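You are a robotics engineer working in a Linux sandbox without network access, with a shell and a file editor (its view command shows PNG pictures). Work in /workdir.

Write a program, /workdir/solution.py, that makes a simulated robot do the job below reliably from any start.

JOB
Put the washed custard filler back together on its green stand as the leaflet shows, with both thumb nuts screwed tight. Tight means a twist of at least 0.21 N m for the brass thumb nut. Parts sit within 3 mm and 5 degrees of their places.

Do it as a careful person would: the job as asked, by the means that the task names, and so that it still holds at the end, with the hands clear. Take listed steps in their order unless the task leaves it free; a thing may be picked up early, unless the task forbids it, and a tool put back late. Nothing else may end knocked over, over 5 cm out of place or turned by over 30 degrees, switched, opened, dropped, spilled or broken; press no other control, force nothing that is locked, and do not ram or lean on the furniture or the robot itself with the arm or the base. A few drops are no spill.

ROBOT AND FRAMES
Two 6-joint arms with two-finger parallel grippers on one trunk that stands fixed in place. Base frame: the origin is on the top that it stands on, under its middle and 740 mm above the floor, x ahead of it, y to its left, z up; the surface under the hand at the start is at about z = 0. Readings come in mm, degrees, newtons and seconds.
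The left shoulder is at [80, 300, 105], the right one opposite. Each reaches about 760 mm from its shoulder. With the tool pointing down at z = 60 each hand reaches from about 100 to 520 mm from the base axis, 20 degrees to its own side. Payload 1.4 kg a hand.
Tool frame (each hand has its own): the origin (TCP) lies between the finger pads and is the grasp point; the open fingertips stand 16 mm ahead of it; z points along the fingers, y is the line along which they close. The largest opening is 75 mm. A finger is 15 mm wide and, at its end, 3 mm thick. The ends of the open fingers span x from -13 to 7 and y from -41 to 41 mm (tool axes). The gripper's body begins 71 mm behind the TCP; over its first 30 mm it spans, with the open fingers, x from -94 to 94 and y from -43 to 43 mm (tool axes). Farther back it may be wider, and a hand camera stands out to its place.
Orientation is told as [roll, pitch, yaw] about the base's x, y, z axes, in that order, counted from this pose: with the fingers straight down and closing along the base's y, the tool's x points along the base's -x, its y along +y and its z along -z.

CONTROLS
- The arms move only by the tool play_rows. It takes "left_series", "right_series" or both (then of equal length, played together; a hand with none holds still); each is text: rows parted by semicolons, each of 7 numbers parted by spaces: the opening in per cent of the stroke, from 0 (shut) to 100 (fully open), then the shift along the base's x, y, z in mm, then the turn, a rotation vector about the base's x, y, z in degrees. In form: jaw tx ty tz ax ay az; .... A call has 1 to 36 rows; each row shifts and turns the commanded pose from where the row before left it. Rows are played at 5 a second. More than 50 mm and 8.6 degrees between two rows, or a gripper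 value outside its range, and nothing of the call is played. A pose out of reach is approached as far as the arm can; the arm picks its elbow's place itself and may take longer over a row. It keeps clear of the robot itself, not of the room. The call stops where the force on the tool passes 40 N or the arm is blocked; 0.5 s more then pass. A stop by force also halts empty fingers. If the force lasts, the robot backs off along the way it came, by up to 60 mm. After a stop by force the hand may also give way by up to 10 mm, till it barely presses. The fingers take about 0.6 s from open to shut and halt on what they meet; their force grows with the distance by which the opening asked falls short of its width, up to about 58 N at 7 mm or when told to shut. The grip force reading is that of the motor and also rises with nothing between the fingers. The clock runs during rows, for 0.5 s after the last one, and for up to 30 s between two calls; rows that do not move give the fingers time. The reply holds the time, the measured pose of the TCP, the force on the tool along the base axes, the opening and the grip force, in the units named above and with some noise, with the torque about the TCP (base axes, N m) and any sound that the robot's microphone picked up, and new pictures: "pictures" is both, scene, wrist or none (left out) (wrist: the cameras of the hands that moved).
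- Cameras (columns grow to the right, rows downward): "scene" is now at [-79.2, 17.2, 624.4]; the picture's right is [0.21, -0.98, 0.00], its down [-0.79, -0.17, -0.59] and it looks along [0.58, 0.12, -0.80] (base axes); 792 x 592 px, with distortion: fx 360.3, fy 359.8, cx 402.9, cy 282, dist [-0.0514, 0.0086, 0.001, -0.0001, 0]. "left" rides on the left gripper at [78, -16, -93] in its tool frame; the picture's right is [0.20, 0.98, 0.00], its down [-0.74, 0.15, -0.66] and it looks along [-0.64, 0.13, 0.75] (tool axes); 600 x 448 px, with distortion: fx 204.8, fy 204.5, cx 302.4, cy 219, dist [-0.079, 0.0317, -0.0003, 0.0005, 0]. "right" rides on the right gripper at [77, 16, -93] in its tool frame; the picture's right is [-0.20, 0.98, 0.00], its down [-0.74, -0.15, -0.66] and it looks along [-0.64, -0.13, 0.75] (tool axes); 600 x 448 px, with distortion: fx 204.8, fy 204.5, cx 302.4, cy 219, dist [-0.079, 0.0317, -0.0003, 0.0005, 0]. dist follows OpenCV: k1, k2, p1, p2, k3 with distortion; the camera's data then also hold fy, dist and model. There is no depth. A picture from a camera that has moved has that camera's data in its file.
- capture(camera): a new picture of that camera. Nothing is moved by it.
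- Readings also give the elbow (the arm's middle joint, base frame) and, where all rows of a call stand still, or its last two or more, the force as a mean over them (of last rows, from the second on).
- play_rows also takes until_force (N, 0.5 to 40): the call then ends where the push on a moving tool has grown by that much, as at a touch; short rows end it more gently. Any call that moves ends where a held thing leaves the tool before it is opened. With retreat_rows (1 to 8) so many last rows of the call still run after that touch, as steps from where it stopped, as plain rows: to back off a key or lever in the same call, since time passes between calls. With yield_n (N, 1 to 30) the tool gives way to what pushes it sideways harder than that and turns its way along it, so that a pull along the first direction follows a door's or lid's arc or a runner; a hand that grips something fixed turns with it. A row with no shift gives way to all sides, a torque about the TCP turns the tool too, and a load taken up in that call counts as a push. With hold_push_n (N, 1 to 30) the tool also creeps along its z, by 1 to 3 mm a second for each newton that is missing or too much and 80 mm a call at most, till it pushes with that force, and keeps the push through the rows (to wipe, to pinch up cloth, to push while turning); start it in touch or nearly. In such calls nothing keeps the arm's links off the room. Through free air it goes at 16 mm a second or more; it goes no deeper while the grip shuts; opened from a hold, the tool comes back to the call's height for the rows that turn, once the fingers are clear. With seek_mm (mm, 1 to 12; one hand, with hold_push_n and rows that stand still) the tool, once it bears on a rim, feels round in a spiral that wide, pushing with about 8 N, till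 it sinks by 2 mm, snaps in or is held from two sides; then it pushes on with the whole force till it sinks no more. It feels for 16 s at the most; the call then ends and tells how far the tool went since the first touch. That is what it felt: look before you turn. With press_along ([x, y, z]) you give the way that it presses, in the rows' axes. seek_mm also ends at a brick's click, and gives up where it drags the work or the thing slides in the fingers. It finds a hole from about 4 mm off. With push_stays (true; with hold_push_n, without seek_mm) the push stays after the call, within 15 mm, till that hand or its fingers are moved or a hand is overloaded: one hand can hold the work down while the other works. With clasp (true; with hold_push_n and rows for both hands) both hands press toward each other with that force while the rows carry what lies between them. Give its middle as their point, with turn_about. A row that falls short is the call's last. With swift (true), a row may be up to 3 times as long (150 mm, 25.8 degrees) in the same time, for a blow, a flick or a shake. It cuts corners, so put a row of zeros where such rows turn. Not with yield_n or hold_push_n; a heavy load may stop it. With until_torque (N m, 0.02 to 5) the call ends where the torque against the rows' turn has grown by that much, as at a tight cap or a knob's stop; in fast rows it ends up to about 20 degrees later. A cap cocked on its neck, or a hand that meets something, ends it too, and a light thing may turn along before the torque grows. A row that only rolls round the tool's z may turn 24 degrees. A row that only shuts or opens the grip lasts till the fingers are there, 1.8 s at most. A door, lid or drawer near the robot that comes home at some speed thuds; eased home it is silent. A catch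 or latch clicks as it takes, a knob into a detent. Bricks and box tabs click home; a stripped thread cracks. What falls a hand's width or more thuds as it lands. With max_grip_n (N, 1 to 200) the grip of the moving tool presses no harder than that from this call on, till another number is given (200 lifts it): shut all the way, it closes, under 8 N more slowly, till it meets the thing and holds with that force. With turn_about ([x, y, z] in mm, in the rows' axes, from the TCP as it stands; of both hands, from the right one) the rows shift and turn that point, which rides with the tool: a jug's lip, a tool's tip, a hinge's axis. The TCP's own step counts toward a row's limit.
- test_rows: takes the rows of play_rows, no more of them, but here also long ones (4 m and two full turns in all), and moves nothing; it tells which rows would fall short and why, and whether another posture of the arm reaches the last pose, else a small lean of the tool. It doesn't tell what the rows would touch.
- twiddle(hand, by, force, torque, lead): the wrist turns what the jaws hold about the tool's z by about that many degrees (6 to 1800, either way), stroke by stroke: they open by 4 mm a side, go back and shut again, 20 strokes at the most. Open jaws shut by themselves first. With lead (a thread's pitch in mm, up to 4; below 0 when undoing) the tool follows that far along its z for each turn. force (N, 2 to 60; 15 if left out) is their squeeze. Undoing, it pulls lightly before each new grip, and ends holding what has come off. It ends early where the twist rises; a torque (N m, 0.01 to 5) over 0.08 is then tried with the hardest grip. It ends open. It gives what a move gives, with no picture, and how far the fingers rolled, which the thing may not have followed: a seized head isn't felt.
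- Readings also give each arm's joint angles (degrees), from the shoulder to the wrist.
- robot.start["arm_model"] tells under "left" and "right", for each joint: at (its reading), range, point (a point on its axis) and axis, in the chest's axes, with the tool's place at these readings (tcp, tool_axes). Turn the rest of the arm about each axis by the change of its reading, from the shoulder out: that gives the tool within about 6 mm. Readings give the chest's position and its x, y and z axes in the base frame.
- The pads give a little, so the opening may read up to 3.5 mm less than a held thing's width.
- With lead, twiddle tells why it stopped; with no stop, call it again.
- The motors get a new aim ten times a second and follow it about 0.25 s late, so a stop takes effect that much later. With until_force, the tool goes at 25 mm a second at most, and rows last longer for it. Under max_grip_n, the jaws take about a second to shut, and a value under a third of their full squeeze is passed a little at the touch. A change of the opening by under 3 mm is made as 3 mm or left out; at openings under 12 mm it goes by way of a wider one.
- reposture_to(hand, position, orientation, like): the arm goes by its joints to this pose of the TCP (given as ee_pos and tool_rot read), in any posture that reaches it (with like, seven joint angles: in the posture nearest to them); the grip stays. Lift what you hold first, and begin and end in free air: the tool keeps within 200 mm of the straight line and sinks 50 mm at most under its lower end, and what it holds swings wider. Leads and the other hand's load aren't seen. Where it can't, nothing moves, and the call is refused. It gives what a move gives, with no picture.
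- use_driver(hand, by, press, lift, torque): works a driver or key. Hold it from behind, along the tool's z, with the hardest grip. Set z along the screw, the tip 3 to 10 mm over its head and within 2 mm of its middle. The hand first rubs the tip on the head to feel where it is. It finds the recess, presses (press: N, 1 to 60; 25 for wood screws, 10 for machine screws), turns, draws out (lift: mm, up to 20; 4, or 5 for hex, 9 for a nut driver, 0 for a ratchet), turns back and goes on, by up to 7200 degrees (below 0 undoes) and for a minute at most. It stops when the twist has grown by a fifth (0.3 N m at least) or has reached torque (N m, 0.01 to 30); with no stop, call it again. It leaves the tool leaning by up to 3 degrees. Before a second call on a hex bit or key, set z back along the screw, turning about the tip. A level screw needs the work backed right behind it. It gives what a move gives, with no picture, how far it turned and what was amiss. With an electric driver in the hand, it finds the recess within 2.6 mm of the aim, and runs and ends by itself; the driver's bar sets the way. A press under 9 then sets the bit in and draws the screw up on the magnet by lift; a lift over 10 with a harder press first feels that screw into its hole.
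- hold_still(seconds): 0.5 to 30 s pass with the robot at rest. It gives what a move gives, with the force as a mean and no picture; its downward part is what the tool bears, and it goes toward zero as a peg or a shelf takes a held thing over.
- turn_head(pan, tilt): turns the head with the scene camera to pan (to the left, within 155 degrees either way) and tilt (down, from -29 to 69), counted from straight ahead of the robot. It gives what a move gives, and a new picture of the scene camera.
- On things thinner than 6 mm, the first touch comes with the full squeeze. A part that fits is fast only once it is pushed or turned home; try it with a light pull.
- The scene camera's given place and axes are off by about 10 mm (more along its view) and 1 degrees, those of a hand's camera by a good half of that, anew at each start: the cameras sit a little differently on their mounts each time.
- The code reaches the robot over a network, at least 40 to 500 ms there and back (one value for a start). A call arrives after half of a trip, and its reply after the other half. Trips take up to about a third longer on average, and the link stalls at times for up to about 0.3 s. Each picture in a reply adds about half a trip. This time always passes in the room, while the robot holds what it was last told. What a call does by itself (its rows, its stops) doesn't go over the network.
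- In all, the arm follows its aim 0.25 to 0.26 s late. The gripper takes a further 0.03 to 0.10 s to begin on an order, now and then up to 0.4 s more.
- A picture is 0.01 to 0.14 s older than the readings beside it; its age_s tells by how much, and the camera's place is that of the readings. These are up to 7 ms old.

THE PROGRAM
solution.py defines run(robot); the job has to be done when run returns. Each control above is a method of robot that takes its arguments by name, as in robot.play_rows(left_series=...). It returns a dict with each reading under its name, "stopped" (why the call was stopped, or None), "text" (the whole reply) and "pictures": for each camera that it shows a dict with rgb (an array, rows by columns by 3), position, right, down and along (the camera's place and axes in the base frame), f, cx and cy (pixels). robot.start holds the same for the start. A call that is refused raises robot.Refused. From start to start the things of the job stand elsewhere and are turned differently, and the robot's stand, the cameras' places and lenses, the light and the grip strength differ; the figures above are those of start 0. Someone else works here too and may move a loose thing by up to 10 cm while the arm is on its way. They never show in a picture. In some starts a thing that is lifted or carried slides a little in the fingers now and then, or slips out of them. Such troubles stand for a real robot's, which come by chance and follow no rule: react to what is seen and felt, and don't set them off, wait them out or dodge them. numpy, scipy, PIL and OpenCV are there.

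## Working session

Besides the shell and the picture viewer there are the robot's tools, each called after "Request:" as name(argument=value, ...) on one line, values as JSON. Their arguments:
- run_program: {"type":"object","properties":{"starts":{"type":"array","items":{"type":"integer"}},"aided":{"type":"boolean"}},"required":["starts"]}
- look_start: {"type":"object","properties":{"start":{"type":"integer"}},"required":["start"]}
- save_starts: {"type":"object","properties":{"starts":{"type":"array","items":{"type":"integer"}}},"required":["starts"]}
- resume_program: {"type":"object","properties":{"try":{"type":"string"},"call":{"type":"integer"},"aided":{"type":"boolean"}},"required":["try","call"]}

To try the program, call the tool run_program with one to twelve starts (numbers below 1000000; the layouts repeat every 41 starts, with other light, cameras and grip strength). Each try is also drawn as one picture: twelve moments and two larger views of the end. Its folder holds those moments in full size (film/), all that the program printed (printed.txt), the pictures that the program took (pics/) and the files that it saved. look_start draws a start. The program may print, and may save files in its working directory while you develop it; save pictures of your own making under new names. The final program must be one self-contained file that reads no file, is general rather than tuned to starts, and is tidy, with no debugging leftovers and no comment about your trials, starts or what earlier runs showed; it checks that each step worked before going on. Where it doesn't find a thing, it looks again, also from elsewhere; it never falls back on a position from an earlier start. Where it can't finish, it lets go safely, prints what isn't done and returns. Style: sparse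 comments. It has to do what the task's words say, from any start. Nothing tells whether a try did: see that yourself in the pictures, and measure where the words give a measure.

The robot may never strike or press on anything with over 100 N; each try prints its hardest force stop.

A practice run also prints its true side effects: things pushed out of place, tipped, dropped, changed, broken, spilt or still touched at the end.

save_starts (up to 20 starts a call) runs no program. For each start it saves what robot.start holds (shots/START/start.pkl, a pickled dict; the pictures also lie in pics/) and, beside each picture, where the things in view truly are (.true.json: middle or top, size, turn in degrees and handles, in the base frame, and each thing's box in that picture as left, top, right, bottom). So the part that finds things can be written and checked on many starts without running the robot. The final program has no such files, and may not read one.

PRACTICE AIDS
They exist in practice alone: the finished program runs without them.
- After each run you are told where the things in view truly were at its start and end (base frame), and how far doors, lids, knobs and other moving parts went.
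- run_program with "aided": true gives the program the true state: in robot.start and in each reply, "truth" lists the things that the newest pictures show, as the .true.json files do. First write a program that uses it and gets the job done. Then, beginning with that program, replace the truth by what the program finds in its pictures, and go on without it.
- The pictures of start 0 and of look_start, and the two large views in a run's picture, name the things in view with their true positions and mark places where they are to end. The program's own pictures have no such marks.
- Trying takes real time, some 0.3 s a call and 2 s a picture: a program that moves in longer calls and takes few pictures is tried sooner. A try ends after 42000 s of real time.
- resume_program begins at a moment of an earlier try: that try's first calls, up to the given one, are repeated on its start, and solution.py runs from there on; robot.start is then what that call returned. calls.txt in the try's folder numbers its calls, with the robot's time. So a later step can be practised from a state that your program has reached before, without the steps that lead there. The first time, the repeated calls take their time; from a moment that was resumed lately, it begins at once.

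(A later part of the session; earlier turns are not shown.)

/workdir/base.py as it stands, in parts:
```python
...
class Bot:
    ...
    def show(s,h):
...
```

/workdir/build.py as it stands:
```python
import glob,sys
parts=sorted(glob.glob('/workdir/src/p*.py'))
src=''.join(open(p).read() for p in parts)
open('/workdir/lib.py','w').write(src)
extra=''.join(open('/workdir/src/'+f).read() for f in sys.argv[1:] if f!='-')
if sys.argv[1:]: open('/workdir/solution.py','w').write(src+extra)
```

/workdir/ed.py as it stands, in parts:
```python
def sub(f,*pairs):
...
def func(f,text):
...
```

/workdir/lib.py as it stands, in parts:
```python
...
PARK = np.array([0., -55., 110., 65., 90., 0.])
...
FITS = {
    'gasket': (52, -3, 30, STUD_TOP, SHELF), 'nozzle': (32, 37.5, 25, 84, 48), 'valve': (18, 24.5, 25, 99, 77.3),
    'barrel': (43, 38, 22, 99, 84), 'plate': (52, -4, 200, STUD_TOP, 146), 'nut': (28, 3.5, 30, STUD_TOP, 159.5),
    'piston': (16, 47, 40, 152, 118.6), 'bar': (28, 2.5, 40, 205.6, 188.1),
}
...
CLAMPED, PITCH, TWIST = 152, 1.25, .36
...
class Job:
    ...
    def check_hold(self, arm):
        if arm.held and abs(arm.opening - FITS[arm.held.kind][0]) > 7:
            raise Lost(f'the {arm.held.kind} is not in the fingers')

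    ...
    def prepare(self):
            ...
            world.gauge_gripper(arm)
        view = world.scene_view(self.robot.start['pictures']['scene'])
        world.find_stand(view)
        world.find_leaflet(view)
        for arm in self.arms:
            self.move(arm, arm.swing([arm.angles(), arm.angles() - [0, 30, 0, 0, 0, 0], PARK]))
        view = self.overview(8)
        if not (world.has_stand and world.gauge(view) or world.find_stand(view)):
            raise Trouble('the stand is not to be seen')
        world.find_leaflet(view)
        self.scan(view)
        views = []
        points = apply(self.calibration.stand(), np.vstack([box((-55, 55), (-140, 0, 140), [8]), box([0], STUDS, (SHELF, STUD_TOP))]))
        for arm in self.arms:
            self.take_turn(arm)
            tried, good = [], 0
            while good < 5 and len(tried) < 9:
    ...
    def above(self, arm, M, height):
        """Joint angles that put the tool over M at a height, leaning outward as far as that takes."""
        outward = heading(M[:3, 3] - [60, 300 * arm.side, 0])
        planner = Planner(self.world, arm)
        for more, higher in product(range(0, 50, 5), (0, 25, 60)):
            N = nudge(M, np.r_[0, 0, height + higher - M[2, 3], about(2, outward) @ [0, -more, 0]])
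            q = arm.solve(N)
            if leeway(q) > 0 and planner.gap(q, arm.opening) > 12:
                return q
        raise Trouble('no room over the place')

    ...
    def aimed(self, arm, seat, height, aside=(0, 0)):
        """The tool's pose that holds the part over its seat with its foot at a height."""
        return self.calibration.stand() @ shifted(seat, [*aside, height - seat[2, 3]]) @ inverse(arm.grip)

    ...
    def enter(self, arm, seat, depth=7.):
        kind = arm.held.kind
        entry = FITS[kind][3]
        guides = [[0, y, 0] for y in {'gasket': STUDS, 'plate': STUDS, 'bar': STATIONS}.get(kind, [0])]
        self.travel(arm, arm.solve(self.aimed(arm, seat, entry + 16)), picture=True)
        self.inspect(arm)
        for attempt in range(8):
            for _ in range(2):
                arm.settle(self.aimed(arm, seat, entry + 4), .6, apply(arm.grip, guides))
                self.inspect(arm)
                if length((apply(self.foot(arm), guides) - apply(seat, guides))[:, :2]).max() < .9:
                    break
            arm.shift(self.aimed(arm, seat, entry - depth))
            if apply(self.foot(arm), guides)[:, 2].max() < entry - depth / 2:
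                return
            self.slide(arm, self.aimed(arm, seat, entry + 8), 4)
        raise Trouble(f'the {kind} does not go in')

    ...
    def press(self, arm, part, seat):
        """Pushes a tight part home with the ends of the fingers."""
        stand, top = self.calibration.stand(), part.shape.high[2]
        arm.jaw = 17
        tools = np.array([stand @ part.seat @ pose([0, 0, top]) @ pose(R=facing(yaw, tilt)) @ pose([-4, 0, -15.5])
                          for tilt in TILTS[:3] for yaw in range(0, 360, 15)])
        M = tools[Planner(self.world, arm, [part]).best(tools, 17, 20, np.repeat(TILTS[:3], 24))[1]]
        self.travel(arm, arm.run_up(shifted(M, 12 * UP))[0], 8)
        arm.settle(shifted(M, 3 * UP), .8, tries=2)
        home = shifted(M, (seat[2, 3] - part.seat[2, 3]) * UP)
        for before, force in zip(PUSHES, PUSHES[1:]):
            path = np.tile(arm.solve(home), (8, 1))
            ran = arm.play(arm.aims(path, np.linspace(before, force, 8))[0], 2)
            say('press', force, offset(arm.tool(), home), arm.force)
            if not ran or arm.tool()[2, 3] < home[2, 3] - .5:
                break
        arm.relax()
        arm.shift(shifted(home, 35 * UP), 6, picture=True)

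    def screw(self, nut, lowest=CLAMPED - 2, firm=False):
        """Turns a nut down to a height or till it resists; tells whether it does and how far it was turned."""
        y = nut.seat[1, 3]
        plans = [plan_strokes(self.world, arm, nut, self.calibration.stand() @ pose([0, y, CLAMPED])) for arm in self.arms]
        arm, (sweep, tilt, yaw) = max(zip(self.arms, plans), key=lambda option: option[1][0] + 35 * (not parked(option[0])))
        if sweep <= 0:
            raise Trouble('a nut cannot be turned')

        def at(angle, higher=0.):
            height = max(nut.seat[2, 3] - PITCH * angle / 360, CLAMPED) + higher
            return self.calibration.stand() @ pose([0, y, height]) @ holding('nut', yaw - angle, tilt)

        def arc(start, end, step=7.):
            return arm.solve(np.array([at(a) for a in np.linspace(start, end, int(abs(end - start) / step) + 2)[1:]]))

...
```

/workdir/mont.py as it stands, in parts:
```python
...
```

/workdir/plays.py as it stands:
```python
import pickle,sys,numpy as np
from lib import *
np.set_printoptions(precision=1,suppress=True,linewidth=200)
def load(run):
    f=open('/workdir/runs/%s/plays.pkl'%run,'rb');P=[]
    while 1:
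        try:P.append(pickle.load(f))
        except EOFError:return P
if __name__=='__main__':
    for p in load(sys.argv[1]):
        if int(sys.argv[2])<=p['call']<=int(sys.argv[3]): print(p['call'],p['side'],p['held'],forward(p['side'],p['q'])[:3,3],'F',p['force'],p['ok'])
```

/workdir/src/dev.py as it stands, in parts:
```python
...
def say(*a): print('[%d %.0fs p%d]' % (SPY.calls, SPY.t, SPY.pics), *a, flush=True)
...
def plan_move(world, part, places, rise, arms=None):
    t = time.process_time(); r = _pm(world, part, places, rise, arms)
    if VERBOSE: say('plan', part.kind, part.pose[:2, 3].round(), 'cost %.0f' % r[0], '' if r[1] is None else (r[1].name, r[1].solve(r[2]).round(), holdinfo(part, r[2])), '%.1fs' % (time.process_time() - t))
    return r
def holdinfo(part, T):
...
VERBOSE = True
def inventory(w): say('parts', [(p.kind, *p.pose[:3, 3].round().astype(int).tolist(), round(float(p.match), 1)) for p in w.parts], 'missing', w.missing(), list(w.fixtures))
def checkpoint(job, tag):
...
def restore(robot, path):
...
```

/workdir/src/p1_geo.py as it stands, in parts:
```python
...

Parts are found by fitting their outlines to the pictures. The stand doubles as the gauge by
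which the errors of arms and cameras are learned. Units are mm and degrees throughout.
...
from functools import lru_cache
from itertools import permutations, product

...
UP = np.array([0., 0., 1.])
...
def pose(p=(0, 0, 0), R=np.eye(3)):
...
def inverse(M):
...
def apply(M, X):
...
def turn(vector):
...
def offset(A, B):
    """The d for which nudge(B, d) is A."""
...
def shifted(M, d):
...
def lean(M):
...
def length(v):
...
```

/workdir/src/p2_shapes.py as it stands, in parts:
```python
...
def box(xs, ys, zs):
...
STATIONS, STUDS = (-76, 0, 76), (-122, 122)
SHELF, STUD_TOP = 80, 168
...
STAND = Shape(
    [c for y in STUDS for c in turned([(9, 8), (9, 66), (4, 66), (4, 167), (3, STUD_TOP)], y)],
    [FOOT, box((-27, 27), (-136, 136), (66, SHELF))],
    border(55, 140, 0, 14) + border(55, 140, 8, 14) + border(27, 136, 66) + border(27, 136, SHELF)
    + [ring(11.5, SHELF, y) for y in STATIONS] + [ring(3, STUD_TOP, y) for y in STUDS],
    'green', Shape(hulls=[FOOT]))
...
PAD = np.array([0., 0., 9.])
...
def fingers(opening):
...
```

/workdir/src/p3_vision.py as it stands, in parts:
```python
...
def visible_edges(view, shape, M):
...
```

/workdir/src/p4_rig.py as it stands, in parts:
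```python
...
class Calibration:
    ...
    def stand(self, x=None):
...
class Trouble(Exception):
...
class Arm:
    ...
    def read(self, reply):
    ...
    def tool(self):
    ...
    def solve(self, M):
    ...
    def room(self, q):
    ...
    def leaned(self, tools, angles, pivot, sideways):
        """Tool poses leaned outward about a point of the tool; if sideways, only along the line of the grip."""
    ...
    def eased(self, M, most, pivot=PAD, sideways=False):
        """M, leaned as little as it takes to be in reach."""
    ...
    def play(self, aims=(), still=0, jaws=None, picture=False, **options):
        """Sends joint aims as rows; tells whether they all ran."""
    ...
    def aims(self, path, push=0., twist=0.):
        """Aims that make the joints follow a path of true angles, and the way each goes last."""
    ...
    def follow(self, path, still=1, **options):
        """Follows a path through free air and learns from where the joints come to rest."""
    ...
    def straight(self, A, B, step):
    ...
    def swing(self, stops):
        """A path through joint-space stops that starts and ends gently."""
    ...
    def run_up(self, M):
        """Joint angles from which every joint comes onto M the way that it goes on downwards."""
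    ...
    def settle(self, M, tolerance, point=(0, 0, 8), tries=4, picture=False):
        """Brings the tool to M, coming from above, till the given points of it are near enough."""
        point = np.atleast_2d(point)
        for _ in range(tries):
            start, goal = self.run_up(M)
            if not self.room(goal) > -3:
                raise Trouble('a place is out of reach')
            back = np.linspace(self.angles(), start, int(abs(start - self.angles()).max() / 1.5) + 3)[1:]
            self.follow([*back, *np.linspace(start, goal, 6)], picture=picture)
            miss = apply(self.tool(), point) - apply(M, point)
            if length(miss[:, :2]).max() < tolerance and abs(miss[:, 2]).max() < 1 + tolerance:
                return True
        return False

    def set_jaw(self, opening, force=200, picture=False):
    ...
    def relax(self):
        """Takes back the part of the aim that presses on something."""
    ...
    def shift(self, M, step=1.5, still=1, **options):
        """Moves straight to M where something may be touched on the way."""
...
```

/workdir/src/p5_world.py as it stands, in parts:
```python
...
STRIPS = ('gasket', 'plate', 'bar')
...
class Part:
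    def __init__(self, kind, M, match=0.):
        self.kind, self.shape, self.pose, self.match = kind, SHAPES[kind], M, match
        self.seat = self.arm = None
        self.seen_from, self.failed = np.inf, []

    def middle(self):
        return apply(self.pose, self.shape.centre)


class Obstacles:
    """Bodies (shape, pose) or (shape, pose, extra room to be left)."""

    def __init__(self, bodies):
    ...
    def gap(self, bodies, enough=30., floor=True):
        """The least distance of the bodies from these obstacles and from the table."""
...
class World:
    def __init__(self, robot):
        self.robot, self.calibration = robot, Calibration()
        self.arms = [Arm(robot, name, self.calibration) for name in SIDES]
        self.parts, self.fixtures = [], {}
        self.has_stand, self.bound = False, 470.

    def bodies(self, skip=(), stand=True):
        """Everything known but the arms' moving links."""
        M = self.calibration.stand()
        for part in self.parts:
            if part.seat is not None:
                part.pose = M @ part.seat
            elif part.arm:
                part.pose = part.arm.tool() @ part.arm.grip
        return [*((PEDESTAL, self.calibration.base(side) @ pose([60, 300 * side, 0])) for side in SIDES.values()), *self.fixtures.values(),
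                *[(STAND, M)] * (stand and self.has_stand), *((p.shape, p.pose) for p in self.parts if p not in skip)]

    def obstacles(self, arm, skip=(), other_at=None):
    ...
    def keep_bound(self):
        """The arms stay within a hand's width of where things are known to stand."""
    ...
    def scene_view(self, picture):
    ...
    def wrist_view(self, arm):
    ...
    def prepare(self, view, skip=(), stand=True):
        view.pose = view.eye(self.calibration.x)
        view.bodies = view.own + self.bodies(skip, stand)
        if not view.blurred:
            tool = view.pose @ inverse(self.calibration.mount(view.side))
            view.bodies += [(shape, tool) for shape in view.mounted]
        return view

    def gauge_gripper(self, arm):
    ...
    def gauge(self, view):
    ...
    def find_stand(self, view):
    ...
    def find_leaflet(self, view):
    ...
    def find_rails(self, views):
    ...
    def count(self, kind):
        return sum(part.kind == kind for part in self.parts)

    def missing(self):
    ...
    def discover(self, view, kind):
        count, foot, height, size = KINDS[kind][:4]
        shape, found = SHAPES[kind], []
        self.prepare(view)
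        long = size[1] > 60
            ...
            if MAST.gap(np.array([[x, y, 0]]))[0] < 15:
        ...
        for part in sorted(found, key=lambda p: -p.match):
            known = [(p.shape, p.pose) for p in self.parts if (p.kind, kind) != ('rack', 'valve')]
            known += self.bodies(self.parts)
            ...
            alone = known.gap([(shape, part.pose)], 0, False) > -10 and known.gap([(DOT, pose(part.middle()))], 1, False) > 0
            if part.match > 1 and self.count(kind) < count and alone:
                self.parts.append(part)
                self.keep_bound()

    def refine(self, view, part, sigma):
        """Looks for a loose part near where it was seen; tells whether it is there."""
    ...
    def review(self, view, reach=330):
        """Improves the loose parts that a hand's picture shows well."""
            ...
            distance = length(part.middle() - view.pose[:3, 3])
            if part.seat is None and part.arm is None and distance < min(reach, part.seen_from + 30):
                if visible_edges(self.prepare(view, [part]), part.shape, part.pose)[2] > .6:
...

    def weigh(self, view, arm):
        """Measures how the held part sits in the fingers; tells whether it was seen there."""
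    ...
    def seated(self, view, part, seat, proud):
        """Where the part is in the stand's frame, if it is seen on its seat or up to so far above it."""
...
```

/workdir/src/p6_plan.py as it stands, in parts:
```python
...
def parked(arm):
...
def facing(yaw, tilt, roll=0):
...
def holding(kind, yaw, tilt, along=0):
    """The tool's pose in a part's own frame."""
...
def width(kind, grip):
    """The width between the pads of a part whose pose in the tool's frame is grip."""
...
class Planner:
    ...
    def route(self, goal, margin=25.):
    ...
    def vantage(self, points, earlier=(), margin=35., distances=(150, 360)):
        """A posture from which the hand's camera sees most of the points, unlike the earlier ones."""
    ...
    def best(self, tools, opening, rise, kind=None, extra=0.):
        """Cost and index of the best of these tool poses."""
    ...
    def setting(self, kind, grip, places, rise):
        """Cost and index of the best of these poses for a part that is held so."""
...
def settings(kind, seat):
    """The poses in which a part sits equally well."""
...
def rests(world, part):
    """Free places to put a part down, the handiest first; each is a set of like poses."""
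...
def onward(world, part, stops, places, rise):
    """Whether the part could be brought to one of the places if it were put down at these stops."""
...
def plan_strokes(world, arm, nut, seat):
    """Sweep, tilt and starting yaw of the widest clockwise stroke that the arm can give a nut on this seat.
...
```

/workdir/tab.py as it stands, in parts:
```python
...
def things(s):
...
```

```bash
cd /workdir && cat > src/p7_job.py <<'EOF'


# ---------------------------------------------------------------- moving and looking

class Lost(Trouble):
    pass


class Worker:
    """Takes the arms through free air, one at a time, and finds things."""

    def __init__(self, robot):
        self.robot, self.world = robot, World(robot)
        self.arms, self.calibration = self.world.arms, self.world.calibration

    def holds(self, arm):
        return arm.held is not None and abs(arm.opening + 1.5 - width(arm.held.kind, arm.grip)) < 6

    def check_hold(self, arm):
        if arm.held and not self.holds(arm):
            raise Lost(f'the {arm.held.kind} is not in the fingers')

    def move(self, arm, path, **options):
        ran = arm.follow(path, **options)
        self.check_hold(arm)
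        if not ran:
            raise Trouble(f'the {arm.name} arm was stopped: {arm.reply["stopped"] or "out of reach"}')

    def travel(self, arm, goal, margin=25., **options):
        if not arm.room(goal) > -3:
            raise Trouble('a place is out of reach')
        if abs(goal - arm.angles()).max() > .3:
            self.move(arm, arm.swing(Planner(self.world, arm).route(goal, margin)), **options)

    def slide(self, arm, M, step=8., **options):
        self.move(arm, arm.straight(arm.tool(), M, step), **options)

    def rise(self, arm, height, kind=None, **options):
        for up in np.linspace(height, 5, 5):
            M = arm.eased(shifted(arm.tool(), up * UP), LEAN + up / 6, PAD, kind in STRIPS)
            if arm.room(arm.solve(M)) > -1:
                arm.shift(M, 6, **options)
                break
        self.check_hold(arm)

    def park(self, arm):
        if not parked(arm):
            self.travel(arm, PARK)

    def take_turn(self, arm):
        self.park(self.arms[arm is self.arms[0]])

    def overview(self, pan=8, tilt=53):
        reply = self.robot.turn_head(pan=pan, tilt=tilt)
        for arm in self.arms:
            arm.read(reply)
        return self.world.scene_view(reply['pictures']['scene'])

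    def look(self, arm):
        view = self.world.wrist_view(arm)
        in_sight = visible_edges(self.world.prepare(view, stand=False), STAND, self.calibration.stand())[2] > .25
        view.gauged = in_sight and self.world.gauge(view)
        return view

    def peek(self, arm, points, earlier, margin=25., **options):
        """Looks at the points from a new side."""
        self.take_turn(arm)
        earlier.append(Planner(self.world, arm).vantage(points, earlier, margin + 5, **options))
        self.travel(arm, earlier[-1], margin, picture=True)
        return self.look(arm)

    def outlooks(self, near):
        """Views of the table from more and more places, those near a point first."""
        for arm in self.arms:
            if not parked(arm):
                yield self.look(arm)
                self.park(arm)
        for pan, tilt in (8, 53), (40, 58), (-25, 58):
            yield self.overview(pan, tilt)
        regions = [(130, 500), (130, 100), (130, -450), *product((300, 500), (520, 300, 80, -140, -360))]
        for x, y in sorted(regions, key=lambda region: length(region - near[:2])):
            try:
                yield self.peek(self.arms[y < 0], box((x - 90, x, x + 90), (y - 100, y, y + 100), [15]), [], 35,
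                                distances=(220, 400))
            except Trouble as trouble:
                print(trouble)

    def seek(self, enough):
        """Looks for missing parts till enough of them are known."""
        world = self.world
        if not enough():
            near = [part.middle() for part in world.parts if part.doubted] or [np.array([200, 500])]
            for view in self.outlooks(near[-1]):
                world.scan(view)
                if enough():
                    break
        return enough()

    def survey(self):
        """Finds the stand, gauges both arms on it, and then finds the parts."""
        world = self.world
        for arm in self.arms:
            world.gauge_gripper(arm)
        world.find_stand(world.scene_view(self.robot.start['pictures']['scene']))
        for arm in self.arms:
            self.move(arm, arm.swing([arm.angles(), arm.angles() - [0, 30, 0, 0, 0, 0], PARK]))
        for pan in 8, 30, -15:
            view = self.overview(pan)
            if world.has_stand and world.gauge(view) or world.find_stand(view):
                break
        else:
            raise Trouble('the stand is not to be seen')
        world.find_leaflet(view)
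        world.scan(view)
        points = apply(self.calibration.stand(), [*box((-55, 55), (-140, 0, 140), [8]), *box([0], STUDS, (SHELF, STUD_TOP))])
        views = []
        for arm in self.arms:
            tried, good = [], 0
            while good < 5 and len(tried) < 9:
                try:
                    views.append(self.peek(arm, points, tried, 45 if good < 2 else 25))
                    good += views[-1].gauged
                except Trouble as trouble:
                    print(trouble)
                    tried.append(arm.angles())
            self.park(arm)
        world.parts, world.fixtures = [], {}
        view = self.overview()
        world.gauge(view)
        world.find_leaflet(view)
        world.scan(view)
        for view in views:
            world.review(view)
            world.scan(view)
        self.seek(lambda: not world.missing())


# ---------------------------------------------------------------- the job

STEPS = {'gasket': (0,), 'nozzle': STATIONS, 'valve': STATIONS, 'barrel': STATIONS, 'plate': (0,), 'nut': STUDS,
         'piston': STATIONS, 'bar': (0,)}
GUIDES = {'gasket': STUDS, 'plate': STUDS, 'bar': STATIONS}
# For a tight fit: the opening of the fingers, and where their ends bear on the part.
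PRESSES = {'nozzle': (17, (0, 0, 51)), 'piston': (26, (0, 0, 42.5)), 'bar': (14, (0, 0, 18))}
GIVE = .19
TWIST = .5


class Screwer:
    """Turns a nut that sits on its stud, stroke by stroke."""

    def __init__(self, job, nut):
        self.job, self.nut = job, nut
        seat = job.calibration.stand() @ pose([0, nut.seat[1, 3], CLAMPED])
        plans = [(arm, *plan_strokes(job.world, arm, nut, seat)) for arm in job.arms]
        self.arm, self.sweep, self.tilt, self.yaw = max(plans, key=lambda p: p[1] and p[1] + 35 * (not parked(p[0])))
        if not self.sweep:
            raise Trouble('a nut cannot be turned')
        arm = self.arm
        job.take_turn(arm)
        arm.jaw = FITS['nut'].width + 14
        job.travel(arm, arm.run_up(arm.eased(self.at(0, 24), 2 * LEAN))[0], 15)
        arm.settle(arm.eased(self.at(0, 16), LEAN), 1.2, tries=2, picture=True)
        job.look(arm)
        arm.shift(self.at(0), 3)

    def at(self, angle, higher=0.):
        _, y, z = self.nut.seat[:3, 3]
        place = pose([0, y, max(z - PITCH * angle / 360, CLAMPED) + higher])
        return self.job.calibration.stand() @ place @ holding('nut', self.yaw - angle, self.tilt)

    def arc(self, start, end):
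        angles = np.linspace(start, end, int(abs(end - start) / 7) + 2)[1:]
        return self.arm.solve(np.array([self.at(angle) for angle in angles]))

    def angle(self):
        return max(-offset(self.arm.tool(), self.at(0))[5], 0)

    def grip(self, force):
        arm = self.arm
        if self.angle() > 8:
            self.job.move(arm, self.arc(self.angle(), 0))
        arm.play(still=6, jaws=[0] * 6, max_grip_n=force)
        if abs(arm.opening + 1.5 - FITS['nut'].width) > 5:
            raise Trouble('the nut is not between the fingers')

    def let_go(self):
        angle = self.angle()
        self.arm.set_jaw(FITS['nut'].width + 14)
        self.nut.seat = shifted(self.nut.seat, -PITCH * angle / 360 * UP)
        return angle

    def run_down(self, lowest):
        """Turns lightly till the nut is so low or bears; tells whether it bears."""
        arm, bears = self.arm, False
        while not bears and self.nut.seat[2, 3] > lowest + .08:
            self.grip(25)
            end = min(self.sweep, (self.nut.seat[2, 3] - lowest) / PITCH * 360)
            arm.play(arm.aims(self.arc(0, end), 1)[0], 1, until_torque=.15)
            bears = 'torque' in str(arm.reply['stopped']) or arm.moment[2] > .22 or self.angle() < end / 4
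            if bears:
                arm.relax()
            self.let_go()
        return bears

    def tighten(self):
        """Turns with the full grip till the twist is reached; returns how far that took."""
        arm, turned = self.arm, 0.
        while turned < 720:
            self.grip(200)
            aim, twist, most = 0., 0., 0.
            while aim < self.sweep and twist < TWIST and twist > most - .15:
                aim += 2 if twist > .2 else 5
                arm.play(arm.aims(self.arc(aim - 1, aim), 1)[0], 1)
                twist = arm.moment[2]
                most = max(most, twist)
            arm.relax()
            turned += max(self.let_go(), 1)
            if most > .8 * TWIST:
                return turned
            turned += 30
        raise Trouble('a nut does not come tight')

    def leave(self):
        self.job.rise(self.arm, 26, picture=True)


class Job(Worker):
    def __init__(self, robot):
        super().__init__(robot)
        self.clamped = False

    def free(self, kind):
        taken = [part.seat[1, 3] for part in self.world.parts if part.kind == kind and part.home]
        return [y for y in STEPS[kind] if y not in taken]

    def loose(self, kind):
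        return [part for part in self.world.parts if part.kind == kind and part.seat is None and not part.doubted]

    def goal(self, kind, y):
        """The poses in which a part can be let go at a station, and how far it comes down onto them."""
        fit = FITS[kind]
        return self.calibration.stand() @ settings(kind, pose([0, y, fit.release])), fit.entry - fit.release + 12

    def above(self, arm, M, height):
        """Joint angles that put the tool over M at a height, leaning outward as far as that takes."""
        planner = Planner(self.world, arm)
        for more, higher in product(range(0, 50, 5), (0, 25, 60, -25)):
            q = arm.solve(arm.leaned(shifted(M, (height + higher - M[2, 3]) * UP)[None], more, PAD, False)[0])
            if arm.room(q) > 0 and planner.gap(q, arm.jaw) > 8:
                return q
        raise Trouble('no room over the place')

    def sight(self, arm, part, sigma):
        view = self.look(arm)
        if not (self.world.refine(view, part, sigma) or self.world.refine(view, part, 14)):
            self.world.doubt(part)
            raise Trouble(f'the {part.kind} is not where it was')
        return view

    def pick(self, part, places, rise):
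        """Takes a loose part so that it can be brought to one of the places; returns the arm."""
        world, kind = self.world, part.kind
        _, arm, grasp = plan_move(world, part, places, rise)
        self.take_turn(arm)
        arm.jaw = FITS[kind].width + 18
        part.failed.append(grasp)
        self.travel(arm, self.above(arm, grasp, max(125, grasp[2, 3] + 45)), picture=True)
        part.failed.pop()
        view = self.sight(arm, part, 8)
        world.review(view)
        world.scan(view)
        grasp = plan_move(world, part, places, rise, [arm])[2]
        if grasp is None:
            raise Trouble(f'the {kind} cannot be taken as planned')
        part.failed.append(grasp)
        hold = inverse(part.pose) @ grasp
        arm.jaw = width(kind, inverse(hold)) + 18
        self.travel(arm, arm.run_up(arm.eased(shifted(grasp, 35 * UP), LEAN))[0], 12)
        arm.settle(arm.eased(shifted(grasp, 30 * UP), LEAN), 1.5, tries=1, picture=True)
        self.sight(arm, part, 2)
        if length(offset(part.pose @ hold, grasp)) > 12:
            part.failed.pop()
            raise Trouble(f'the {kind} has shifted')
        grasp = part.pose @ hold
        self.slide(arm, shifted(grasp, 6 * UP), 5, still=0)
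        arm.settle(grasp, .9, tries=3)
        arm.play(still=6, jaws=[0] * 6, max_grip_n=FITS[kind].squeeze)
        arm.held, arm.grip, part.arm = part, inverse(arm.tool()) @ part.pose, arm
        arm.grip[1, 3] -= apply(arm.grip @ hold, PAD)[1]
        arm.taken, part.origin = arm.grip, part.pose
        self.check_hold(arm)
        self.rise(arm, 40, kind)
        part.failed = []
        return arm

    def release(self, arm):
        part = arm.held
        part.pose = arm.tool() @ arm.grip
        arm.relax()
        arm.set_jaw(width(part.kind, arm.grip) + 12)
        part.arm = arm.held = None
        self.rise(arm, 55 if part.kind == 'piston' else 35, part.kind, picture=True)

    def put_down(self, arm, choices):
        """Sets the held part down at the first of these places that its grip allows."""
        part, planner = arm.held, Planner(self.world, arm)
        for stops in choices:
            k = planner.setting(part.kind, arm.grip, stops, 40)[1]
            if k is not None:
                M = stops[k] @ inverse(arm.grip)
                self.travel(arm, arm.solve(arm.eased(shifted(M, 35 * UP), LEAN)))
                arm.settle(arm.eased(shifted(M, 25 * UP), LEAN), 1., tries=2)
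                arm.shift(shifted(M, -2 * UP), 3)
                self.release(arm)
                part.pose, part.seen_from = stops[k], np.inf
                return
        raise Trouble(f'no place to put the {part.kind} down')

    def relay(self, part, y):
        """Moves a part to where it can be taken in a way that suits its place."""
        for stops in rests(self.world, part):
            if plan_move(self.world, part, stops, 40)[1] and onward(self.world, part, stops, *self.goal(part.kind, y)):
                arm = self.pick(part, stops, 40)
                return self.put_down(arm, chain([stops], rests(self.world, part)))
        part.failed = []
        self.world.doubt(part)
        raise Trouble(f'no way to bring the {part.kind}')

    def aimed(self, arm, seat, height, aside=(0, 0)):
        """The tool's pose that holds the part over its seat with its foot at a height."""
        M = self.calibration.stand() @ shifted(seat, [*aside, height - seat[2, 3]]) @ inverse(arm.grip)
        return arm.eased(M, LEAN + 2, arm.grip[:3, 3], arm.held.kind in STRIPS)

    def foot(self, arm):
        return inverse(self.calibration.stand()) @ arm.tool() @ arm.grip

    def inspect(self, arm):
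        seen = self.world.weigh(self.look(arm), arm)
        self.check_hold(arm)
        return seen

    def enter(self, arm, seat, depth=7.):
        """Starts the held part on its guides, trying round about where it meets a rim."""
        kind = arm.held.kind
        entry, guides = FITS[kind].entry, box([0], GUIDES.get(kind, [0]), [0])
        self.travel(arm, arm.solve(self.aimed(arm, seat, entry + 14)), picture=True)
        self.inspect(arm)
        for aside in (0, 0), (0, 0), (1.2, 0), (-1.2, 0), (0, 1.2), (0, -1.2), (2, 2), (-2, -2), (2, -2), (-2, 2):
            for _ in range(3):
                arm.settle(self.aimed(arm, seat, entry + 4, aside), .6, apply(arm.grip, guides))
                self.inspect(arm)
                if length((apply(self.foot(arm), guides) - apply(seat, guides))[:, :2] - aside).max() < .9:
                    break
            arm.shift(self.aimed(arm, seat, entry - depth, aside))
            self.check_hold(arm)
            if apply(self.foot(arm), guides)[:, 2].max() < entry - depth / 2:
                return
            arm.shift(self.aimed(arm, seat, entry + 8, aside), 4)
        raise Trouble(f'the {kind} does not go in')

    def push(self, arm, home, most=30):
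        """Pushes down to the tool pose home, harder while nothing gives; tells whether it got there."""
        force = 4
        left = arm.tool()[2, 3] - home[2, 3]
        while force <= most:
            path = arm.solve(np.array([shifted(home, max(left - ahead, 0) * UP) for ahead in (2, 3, 4)]))
            arm.play(arm.aims(path, [force - 2, force - 1, force])[0], 1)
            before, left = left, arm.tool()[2, 3] - home[2, 3] + GIVE * force
            if left > before - 1:
                if left < 1.2 and force > 8:
                    return True
                force += 4
        return False

    def press(self, arm, part, seat):
        """Pushes a tight part home with the ends of the fingers."""
        arm.jaw, point = PRESSES[part.kind]
        place = self.calibration.stand() @ shifted(seat, (part.seat[2, 3] - seat[2, 3]) * UP) @ pose(point)
        tools = np.array([place @ pose(R=facing(yaw, tilt)) @ pose([-4, 0, -15.5])
                          for tilt in TILTS for yaw in range(0, 360, 15)])
        k = Planner(self.world, arm, [part]).best(tools, arm.jaw, 20, extra=np.repeat(TILTS, 24) * 2)[1]
        if k is None:
            raise Trouble(f'the {part.kind} cannot be pressed')
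        clear = part.shape.high[2] - point[2]
        self.travel(arm, arm.run_up(arm.eased(shifted(tools[k], (clear + 12) * UP), 2 * LEAN))[0], 8)
        arm.settle(shifted(tools[k], 3 * UP), .8, tries=2)
        self.push(arm, shifted(tools[k], (seat[2, 3] - part.seat[2, 3]) * UP), 34)
        arm.relax()
        self.rise(arm, 35 + clear / 2, picture=True)

    def on_seat(self, arm, part, seat):
        """How far the part stands above its seat, by up to three looks; None if it is not there."""
        view, tried, heights = self.look(arm), [arm.angles()], []
        while True:
            found = self.world.seated(view, part, seat, 25)
            heights += [] if found is None else [found[2, 3] - seat[2, 3]]
            if heights and (heights[-1] < 1.8 or part.kind in PRESSES) or len(tried) == 3:
                return min(heights, default=None)
            view = self.peek(arm, apply(self.calibration.stand() @ seat, part.shape.corners), tried, 15,
                             distances=(130, 220))

    def verify(self, arm, part):
        """Makes sure that a part which was let go at its station is home."""
        seat = shifted(part.seat, (FITS[part.kind].seat - part.seat[2, 3]) * UP)
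        for presses in range(3):
            proud = self.on_seat(arm, part, seat)
            if proud is None:
                self.world.doubt(part)
                raise Trouble(f'the {part.kind} is not in its place')
            if proud < (1.8 if part.kind in PRESSES and not presses else 2.8):
                part.seat, part.home = seat, True
                return
            part.seat = shifted(seat, proud * UP)
            if part.kind not in PRESSES:
                part.pose, part.seat = self.calibration.stand() @ part.seat, None
                break
            self.press(arm, part, seat)
        raise Trouble(f'the {part.kind} is not right down')

    def mount(self, arm, stations):
        """Puts the held part on the first of the stations that its grip allows."""
        part, fit = arm.held, FITS[arm.held.kind]
        for y in stations:
            k = Planner(self.world, arm).setting(part.kind, arm.grip, *self.goal(part.kind, y))[1]
            if k is not None:
                break
        else:
            return self.put_down(arm, chain(rests(self.world, part), [part.origin[None]]))
        seat = settings(part.kind, pose([0, y, fit.seat]))[k]
        try:
            self.enter(arm, seat)
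            if part.kind in ('piston', 'bar'):
                self.push(arm, self.aimed(arm, seat, fit.seat))
            else:
                arm.shift(self.aimed(arm, seat, fit.release), 3)
        except Lost as lost:
            print(lost)
        part.seat = seat
        self.release(arm)
        self.verify(arm, part)

    def install(self, kind):
        """Does the next thing that brings a part of this kind nearer its place."""
        world, free = self.world, self.free(kind)
        for arm in self.arms:
            if arm.held:
                return self.mount(arm, free)
        for part in world.parts:
            if part.seat is not None and not part.home:
                return self.verify(min(self.arms, key=parked), part)
        if not self.seek(lambda: self.loose(kind)):
            raise Trouble(f'a {kind} is not to be found')
        loose = self.loose(kind)
        costs = {(part, y): plan_move(world, part, *self.goal(kind, y))[0] for part in loose for y in free}
        order = min(permutations(free), key=lambda ys: sum(min(costs[pair], 200) for pair in zip(loose, ys)))
        part, y = min(zip(loose, order), key=costs.get)
        if costs[part, y] == np.inf:
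            return self.relay(part, y)
        self.mount(self.pick(part, *self.goal(kind, y)), [y, *free])

    def clamp(self):
        """Screws both nuts down evenly, since one alone would tip the plate, and tightens them in turn."""
        nuts = [part for part in self.world.parts if part.kind == 'nut' and part.home]
        for nut, lowest in zip(nuts, (CLAMPED + .4, CLAMPED - 2)):
            screwer = Screwer(self, nut)
            screwer.run_down(lowest)
            screwer.leave()
        for count in range(8):
            screwer = Screwer(self, nuts[count % 2])
            turned = screwer.tighten()
            screwer.leave()
            if count > 1 and turned < 15:
                self.clamped = True
                return
        raise Trouble('the nuts keep turning')

    def recover(self):
        """Frees the hands after something went wrong."""
        for arm in self.arms:
            if not parked(arm):
                arm.relax()
                if arm.held and not self.holds(arm):
                    part = arm.held
                    self.release(arm)
                    self.world.doubt(part)
                    continue
                if not arm.held and arm.jaw < arm.opening - 3:
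                    arm.set_jaw(min(arm.opening + 14, 75))
                if Planner(self.world, arm).gap(arm.angles(), arm.opening) < 12:
                    self.rise(arm, 35, arm.held and arm.held.kind)

    def persist(self, action, done, tries):
        troubled = False
        for _ in range(tries):
            try:
                if troubled:
                    self.recover()
                troubled = False
                action()
            except (Trouble, self.robot.Refused) as trouble:
                print(trouble)
                troubled = True
            if done():
                return
        raise Trouble('too many tries have failed')

    def fill(self, kind):
        self.persist(lambda: self.install(kind), lambda: not self.free(kind), 6 + 3 * len(STEPS[kind]))
        if kind == 'nut':
            self.persist(self.clamp, lambda: self.clamped, 4)

    def withdraw(self):
        for arm in self.arms:
            if arm.held:
                self.put_down(arm, chain([arm.held.origin[None]], rests(self.world, arm.held)))
            self.park(arm)

    def undone(self):
        left = [f'{len(self.free(kind))} x {kind} not in place' for kind in STEPS if self.free(kind)]
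        return left + ['nuts not tight'] * (not self.clamped)


def run(robot):
    job = Job(robot)
    try:
        job.survey()
        for kind in STEPS:
            job.fill(kind)
    except (Trouble, robot.Refused) as trouble:
        print('Giving up:', trouble)
    try:
        job.persist(job.withdraw, lambda: all(map(parked, job.arms)), 3)
    except Trouble:
        print('Not done: the hands are not clear')
    print('Not done: ' + ', '.join(job.undone()) if job.undone() else 'The filler is together and both nuts are tight.')
EOF
cat > /tmp/e1.py <<'EOF'
from ed import *
sub('p1_geo.py','from itertools import permutations, product','from itertools import chain, permutations, product')
sub('p5_world.py','''        self.seat = self.arm = None
        self.seen_from, self.failed = np.inf, []
''','''        self.seat = self.arm = self.origin = None
        self.home = self.doubted = False
        self.seen_from, self.failed = np.inf, []
''','self.parts, self.fixtures = [], {}','self.parts, self.fixtures, self.ghosts = [], {}, []',
'return sum(part.kind == kind for part in self.parts)','return sum(part.kind == kind and not part.doubted for part in self.parts)',
'''            if part.seat is not None:
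                part.pose = M @ part.seat
            elif part.arm:
                part.pose = part.arm.tool() @ part.arm.grip
''','''            if part.arm:
                part.pose = part.arm.tool() @ part.arm.grip
            elif part.seat is not None:
                part.pose = M @ part.seat
''',
'view.bodies = view.own + self.bodies(skip, stand)','view.bodies = view.own + self.bodies([*skip, *(part for part in self.parts if part.doubted)], stand)',
"known = [(p.shape, p.pose) for p in self.parts if (p.kind, kind) != ('rack', 'valve')]","known = [(p.shape, p.pose) for p in self.parts if (p.kind, kind) != ('rack', 'valve') and not p.doubted]",
'''            if part.match > 1 and self.count(kind) < count and alone:
                self.parts.append(part)
                self.keep_bound()
''','''            ghost = any(k == kind and length(X - part.middle()) < 25 for k, X in self.ghosts)
            if part.match > 1 and self.count(kind) < count and alone and not (ghost and view.blurred):
                self.adopt(part)

    def adopt(self, part):
        doubted = [p for p in self.parts if p.kind == part.kind and p.doubted]
        if doubted:
            old = min(doubted, key=lambda p: length(p.middle() - part.middle()))
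            part.failed = old.failed
            self.parts.remove(old)
        self.parts.append(part)
        self.keep_bound()

    def doubt(self, part):
        """Marks a part as missing; its last place stays an obstacle till it is found."""
        self.ghosts.append((part.kind, part.middle()))
        if part.pose[2, 3] > 40:
            part.pose = pose([*part.pose[:2, 3], 0], part.pose[:3, :3])
        part.doubted, part.seat, part.home = True, None, False

    def scan(self, view):
        for kind in self.missing():
            self.discover(view, kind)
            if kind == 'plate' and self.count('plate') and 'rails' not in self.fixtures:
                self.find_rails([view])
''',
'if part.seat is None and part.arm is None and distance','if part.seat is None and part.arm is None and not part.doubted and distance')
EOF
PYTHONPATH=. python /tmp/e1.py
cat >> src/dev.py <<'EOF'
def truths(job, name='', zmin=-99):
    T = {(t['name'].split()[-1], *[round(v, 1) for v in t['centre']], round(t['tilt'])) for a in job.arms for t in a.reply.get('truth', []) if name in t['name'] and t['centre'][2] > zmin}
    return sorted(T)
def logged(cls, name, show=lambda a, r: r):
    f = getattr(cls, name)
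    def w(*a, **k):
        r = f(*a, **k); say(name, show(a, r)); return r
    setattr(cls, name, w)
logged(Job, 'on_seat', lambda a, r: (a[2].kind, float(a[3][1, 3]), r if r is None else round(float(r), 1)))
logged(Job, 'push'); logged(Screwer, 'run_down', lambda a, r: (r, a[0].arm.name, a[0].sweep, a[0].tilt, a[0].nut.seat[2, 3].round(2))); logged(Screwer, 'tighten', lambda a, r: round(r))
logged(Job, 'pick', lambda a, r: (a[1].kind, r.name, a[1].origin[:3, 3].round().tolist(), holdinfo(Part(a[1].kind, r.grip), pose())))
logged(Job, 'put_down'); 
_ad = World.adopt
def ad(s, part):
    if getattr(s, 'ready', 0): say('adopt', part.kind, part.middle().round(), 'lean %.0f match %.2f' % (lean(part.pose), part.match))
    _ad(s, part)
World.adopt = ad
EOF
cat > src/x1.py <<'EOF'

def run(robot):
    global VERBOSE
    job = restore(robot, '/workdir/runs/043_start0/ck_tight.pkl'); w = job.world; w.ready = 1
    for p in w.parts: p.home = p.seat is not None
    inventory(w)
    job.install('piston'); say(truths(job, 'piston', 100)); VERBOSE = False
    job.fill('piston'); say(truths(job, 'piston', 100))
    checkpoint(job, 'piston'); VERBOSE = True
    job.install('bar'); say(truths(job, 'bar', 100))
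    job.withdraw()
EOF
python build.py dev.py x1.py && python -c "import solution" && echo ok
```

```text
ok
```

Request:
resume_program(try="043_start0", call=519, aided=true)

```text
start 0: the program crashed; ended at 1543 s after 4 calls; force stops 0; side effects: filler piston0 is still touched; picture: runs/044_start0/film.png
truly, at the start (base frame, mm): custard filler stand middle [315.0, 50.0, 84.0], turned -90.0 degrees; white nozzle middle [408.0, 368.0, 26.0], turned 17.0 degrees; white nozzle middle [209.0, 99.0, 26.0], turned -172.0 degrees; white nozzle middle [131.0, 104.0, 26.0], turned -152.0 degrees; blue gasket middle [255.0, -260.0, 18.0], turned -90.0 degrees; red valve middle [245.0, 420.0, 42.0], turned -90.0 degrees; red valve middle [245.0, 350.0, 42.0], turned -90.0 degrees; red valve middle [245.0, 280.0, 42.0], turned -90.0 degrees; amber barrel middle [355.0, 473.0, 31.0], turned 30.0 degrees; amber barrel middle [208.0, 32.0, 31.0], turned 175.0 degrees; amber barrel middle [167.0, 487.0, 31.0], turned -76.0 degrees; clamp plate middle [345.0, -260.0, 19.0], turned -90.0 degrees; wooden push bar middle [460.0, -266.0, 21.0], turned 52.0 degrees; black piston middle [490.0, -60.0, 44.0], turned -4.0 degrees; black piston middle [452.0, 250.0, 44.0], turned -57.0 degrees; black piston middle [461.0, 91.0, 44.0], turned 20.0 degrees
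truly, at the end (base frame, mm): custard filler stand middle [315.0, 50.0, 84.0], turned -90.0 degrees; blue gasket middle [315.0, 50.0, 82.0], turned -90.0 degrees; red valve middle [471.0, -40.0, 9.0], turned -33.0 degrees; red valve middle [434.0, 72.0, 9.0], turned 76.0 degrees; amber barrel middle [315.0, 51.0, 115.0], turned -46.0 degrees; amber barrel middle [314.0, -25.0, 115.0], turned 174.0 degrees; amber barrel middle [314.0, 127.0, 115.0], turned -121.0 degrees; clamp plate middle [315.0, 51.0, 149.0], turned -90.0 degrees; wooden push bar middle [460.0, -266.0, 22.0], turned 52.0 degrees; black piston middle [499.0, -64.0, 45.0], turned -4.0 degrees; black piston middle [452.0, 250.0, 44.0], turned -57.0 degrees; black piston middle [461.0, 91.0, 44.0], turned 20.0 degrees; brass thumb nut middle [315.0, 172.0, 160.0], turned 56.0 degrees; brass thumb nut middle [315.0, -72.0, 160.0], turned -18.0 degrees; leaflet middle [639.0, 50.0, 133.0], turned -90.0 degrees
ton [453. 250.] cost 33 ('left', array([  7.,  11., 111.,  28.,  86.,  -7.]), '31') 0.1s
[519 0s p118] plan piston [453. 250.] cost 30 ('left', array([  8.,  17., 102.,  38.,  87.,  -7.]), '24') 0.0s
[519 0s p118] plan piston [453. 250.] cost 29 ('left', array([  8.,  17., 102.,  38.,  87.,  -7.]), '24') 0.0s
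[519 0s p118] plan piston [484. -63.] cost 29 ('right', array([29., 33., 76., 48., 89., -0.]), '24') 0.1s
[519 0s p118] plan piston [484. -63.] cost 33 ('left', array([40., 49., 52., 48., 87., -4.]), '31') 0.0s
[519 0s p118] plan piston [484. -63.] cost 33 ('left', array([40., 49., 52., 48., 87., -4.]), '31') 0.0s
[519 0s p118] plan piston [458.  86.] cost 35 ('right', array([ 43.,  44.,  59.,  46.,  81., -14.]), '31') 0.1s
[519 0s p118] plan piston [458.  86.] cost 33 ('left', array([ 27.,  31.,  82.,  48.,  77., -31.]), '24') 0.1s
[519 0s p118] plan piston [458.  86.] cost 33 ('left', array([ 27.,  31.,  82.,  48.,  77., -31.]), '24') 0.1s
[519 0s p118] plan piston [484. -63.] cost 29 ('right', array([29., 33., 76., 48., 89., -0.]), '24') 0.1s
[521 1538s p119] refine piston True [0.8  0.75 1.  ] at [488.62 -63.33  -1.26] lean 0.1 jump [ 4.45 -0.59 -1.17 -0.01 -0.07  0.  ]
[521 1538s p119] plan piston [489. -63.] cost 29 ('right', array([29., 34., 75., 48., 89., -1.]), '24') 0.0s
[523 1543s p120] settle False 1 [ 7.01  9.92 13.1   0.44 -3.82  0.82]
[523 1543s p120] refine piston False [0.19 0.61 1.  ] at [488.89 -63.33  -1.55] lean 0.2 jump [0. 0. 0. 0. 0. 0.]
[523 1543s p120] refine piston False [0.19 0.61 1.  ] at [488.89 -63.33  -1.55] lean 0.2 jump [0. 0. 0. 0. 0. 0.]
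Traceback (most recent call last):
  File "solution.py", line 2017, in run
    job.install('piston'); say(truths(job, 'piston', 100)); VERBOSE = False
    ~~~~~~~~~~~^^^^^^^^^^
  File "solution.py", line 1818, in install
    self.mount(self.pick(part, *self.goal(kind, y)), [y, *free])
               ~~~~~~~~~^^^^^^^^^^^^^^^^^^^^^^^^^^^
  File "solution.py", line 2000, in w
    r = f(*a, **k); say(name, show(a, r)); return r
  File "solution.py", line 1639, in pick
    self.sight(arm, part, 2)
    ~~~~~~~~~~^^^^^^^^^^^^^^
  File "solution.py", line 1616, in sight
    raise Trouble(f'the {part.kind} is not where it was')
<run_path>.Trouble: the piston is not where it was
```

```bash
cd /workdir && ls runs/044_start0/o runs/044_start0/pics; python mont.py /tmp/m.png 2 0.8 runs/044_start0/o/119_piston.jpg runs/044_start0/o/120_piston.jpg; python plays.py 044_start0 0 999; cat runs/044_start0/calls.txt | tail -5 | cut -c1-300
```

```text
runs/044_start0/o:
119_piston.jpg
120_piston.jpg

runs/044_start0/pics:
580_left.json
580_left.png
582_right.json
582_right.png
584_right.json
584_right.png
520 1 None [212.9 312.2 293.5] F [0.4 0.2 0.4] True
521 -1 None [464.3 -14.7 133.9] F [-4.1 -2.5 -1.3] True
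522 -1 None [477.5 -38.5 115.9] F [2.3 3.1 5.9] True
523 -1 None [491.2 -43.1 114.7] F [-0.4 -0.7  6.8] True
519 1526.6 s play_rows
520 1532.1 s play_rows
521 1537.5 s play_rows
522 1539.9 s play_rows
523 1542.9 s play_rows
```

View /tmp/m.png

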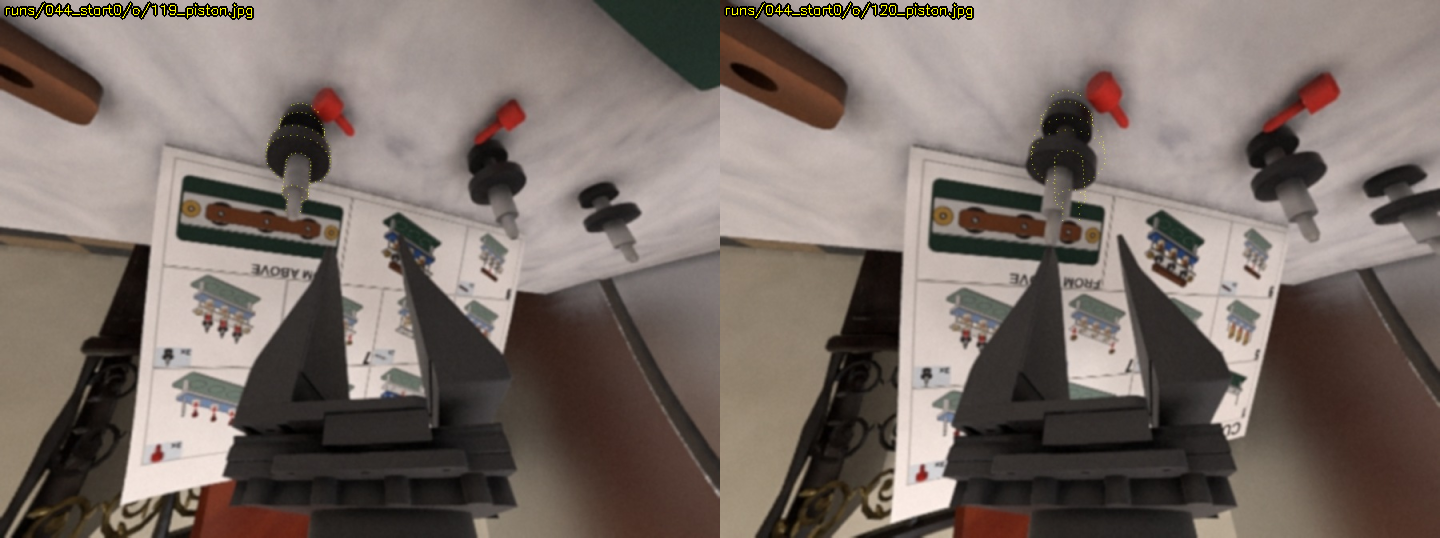

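```bash
cd /workdir && cat > /tmp/e1.py <<'EOF'
from ed import *
sub('p5_world.py','''        return apply(self.pose, self.shape.centre)
''','''        return apply(self.pose, self.shape.centre)

    def over(self, tool):
        """How far the part stands above the finger ends."""
        return apply(self.pose, self.shape.corners)[:, 2].max() - apply(tool, [0, 0, 16])[2]
''')
sub('p7_job.py','''        self.travel(arm, arm.run_up(arm.eased(shifted(grasp, 35 * UP), LEAN))[0], 12)
        arm.settle(arm.eased(shifted(grasp, 30 * UP), LEAN), 1.5, tries=1, picture=True)
''','''        self.hover(arm, shifted(grasp, (part.over(grasp) + 15) * UP), 1.8)
''','max(125, grasp[2, 3] + 45)','max(125, grasp[2, 3] + part.over(grasp) + 45)',
"55 if part.kind == 'piston' else 35, part.kind","max(part.over(arm.tool()), 0) + 22, part.kind",
'''        clear = part.shape.high[2] - point[2]
        self.travel(arm, arm.run_up(arm.eased(shifted(tools[k], (clear + 12) * UP), 2 * LEAN))[0], 8)
''','''        self.hover(arm, shifted(tools[k], (part.over(tools[k]) + 8) * UP), 1.5)
''','self.rise(arm, 35 + clear / 2, picture=True)','self.rise(arm, part.over(tools[k]) + 30, picture=True)',
'''        job.travel(arm, arm.run_up(arm.eased(self.at(0, 24), 2 * LEAN))[0], 15)
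        arm.settle(arm.eased(self.at(0, 16), LEAN), 1.2, tries=2, picture=True)
''','''        job.hover(arm, self.at(0, 20), 1.2)
''','''                self.travel(arm, arm.solve(arm.eased(shifted(M, 35 * UP), LEAN)))
                arm.settle(arm.eased(shifted(M, 25 * UP), LEAN), 1., tries=2)
''','''                self.hover(arm, shifted(M, 28 * UP), 1.)
''',
'''    def rise(self''','''    def hover(self, arm, M, tolerance):
        self.travel(arm, arm.run_up(arm.eased(shifted(M, 6 * UP), 2 * LEAN))[0], 15)
        arm.settle(arm.eased(M, 2 * LEAN), tolerance, tries=2, picture=True)

    def rise(self''')
sub('dev.py',"if VERBOSE: say('plan'","if VERBOSE and arms: say('plan'")
EOF
PYTHONPATH=. python /tmp/e1.py; python build.py dev.py x1.py && python -c "import solution" && echo ok
```

```text
ok
```

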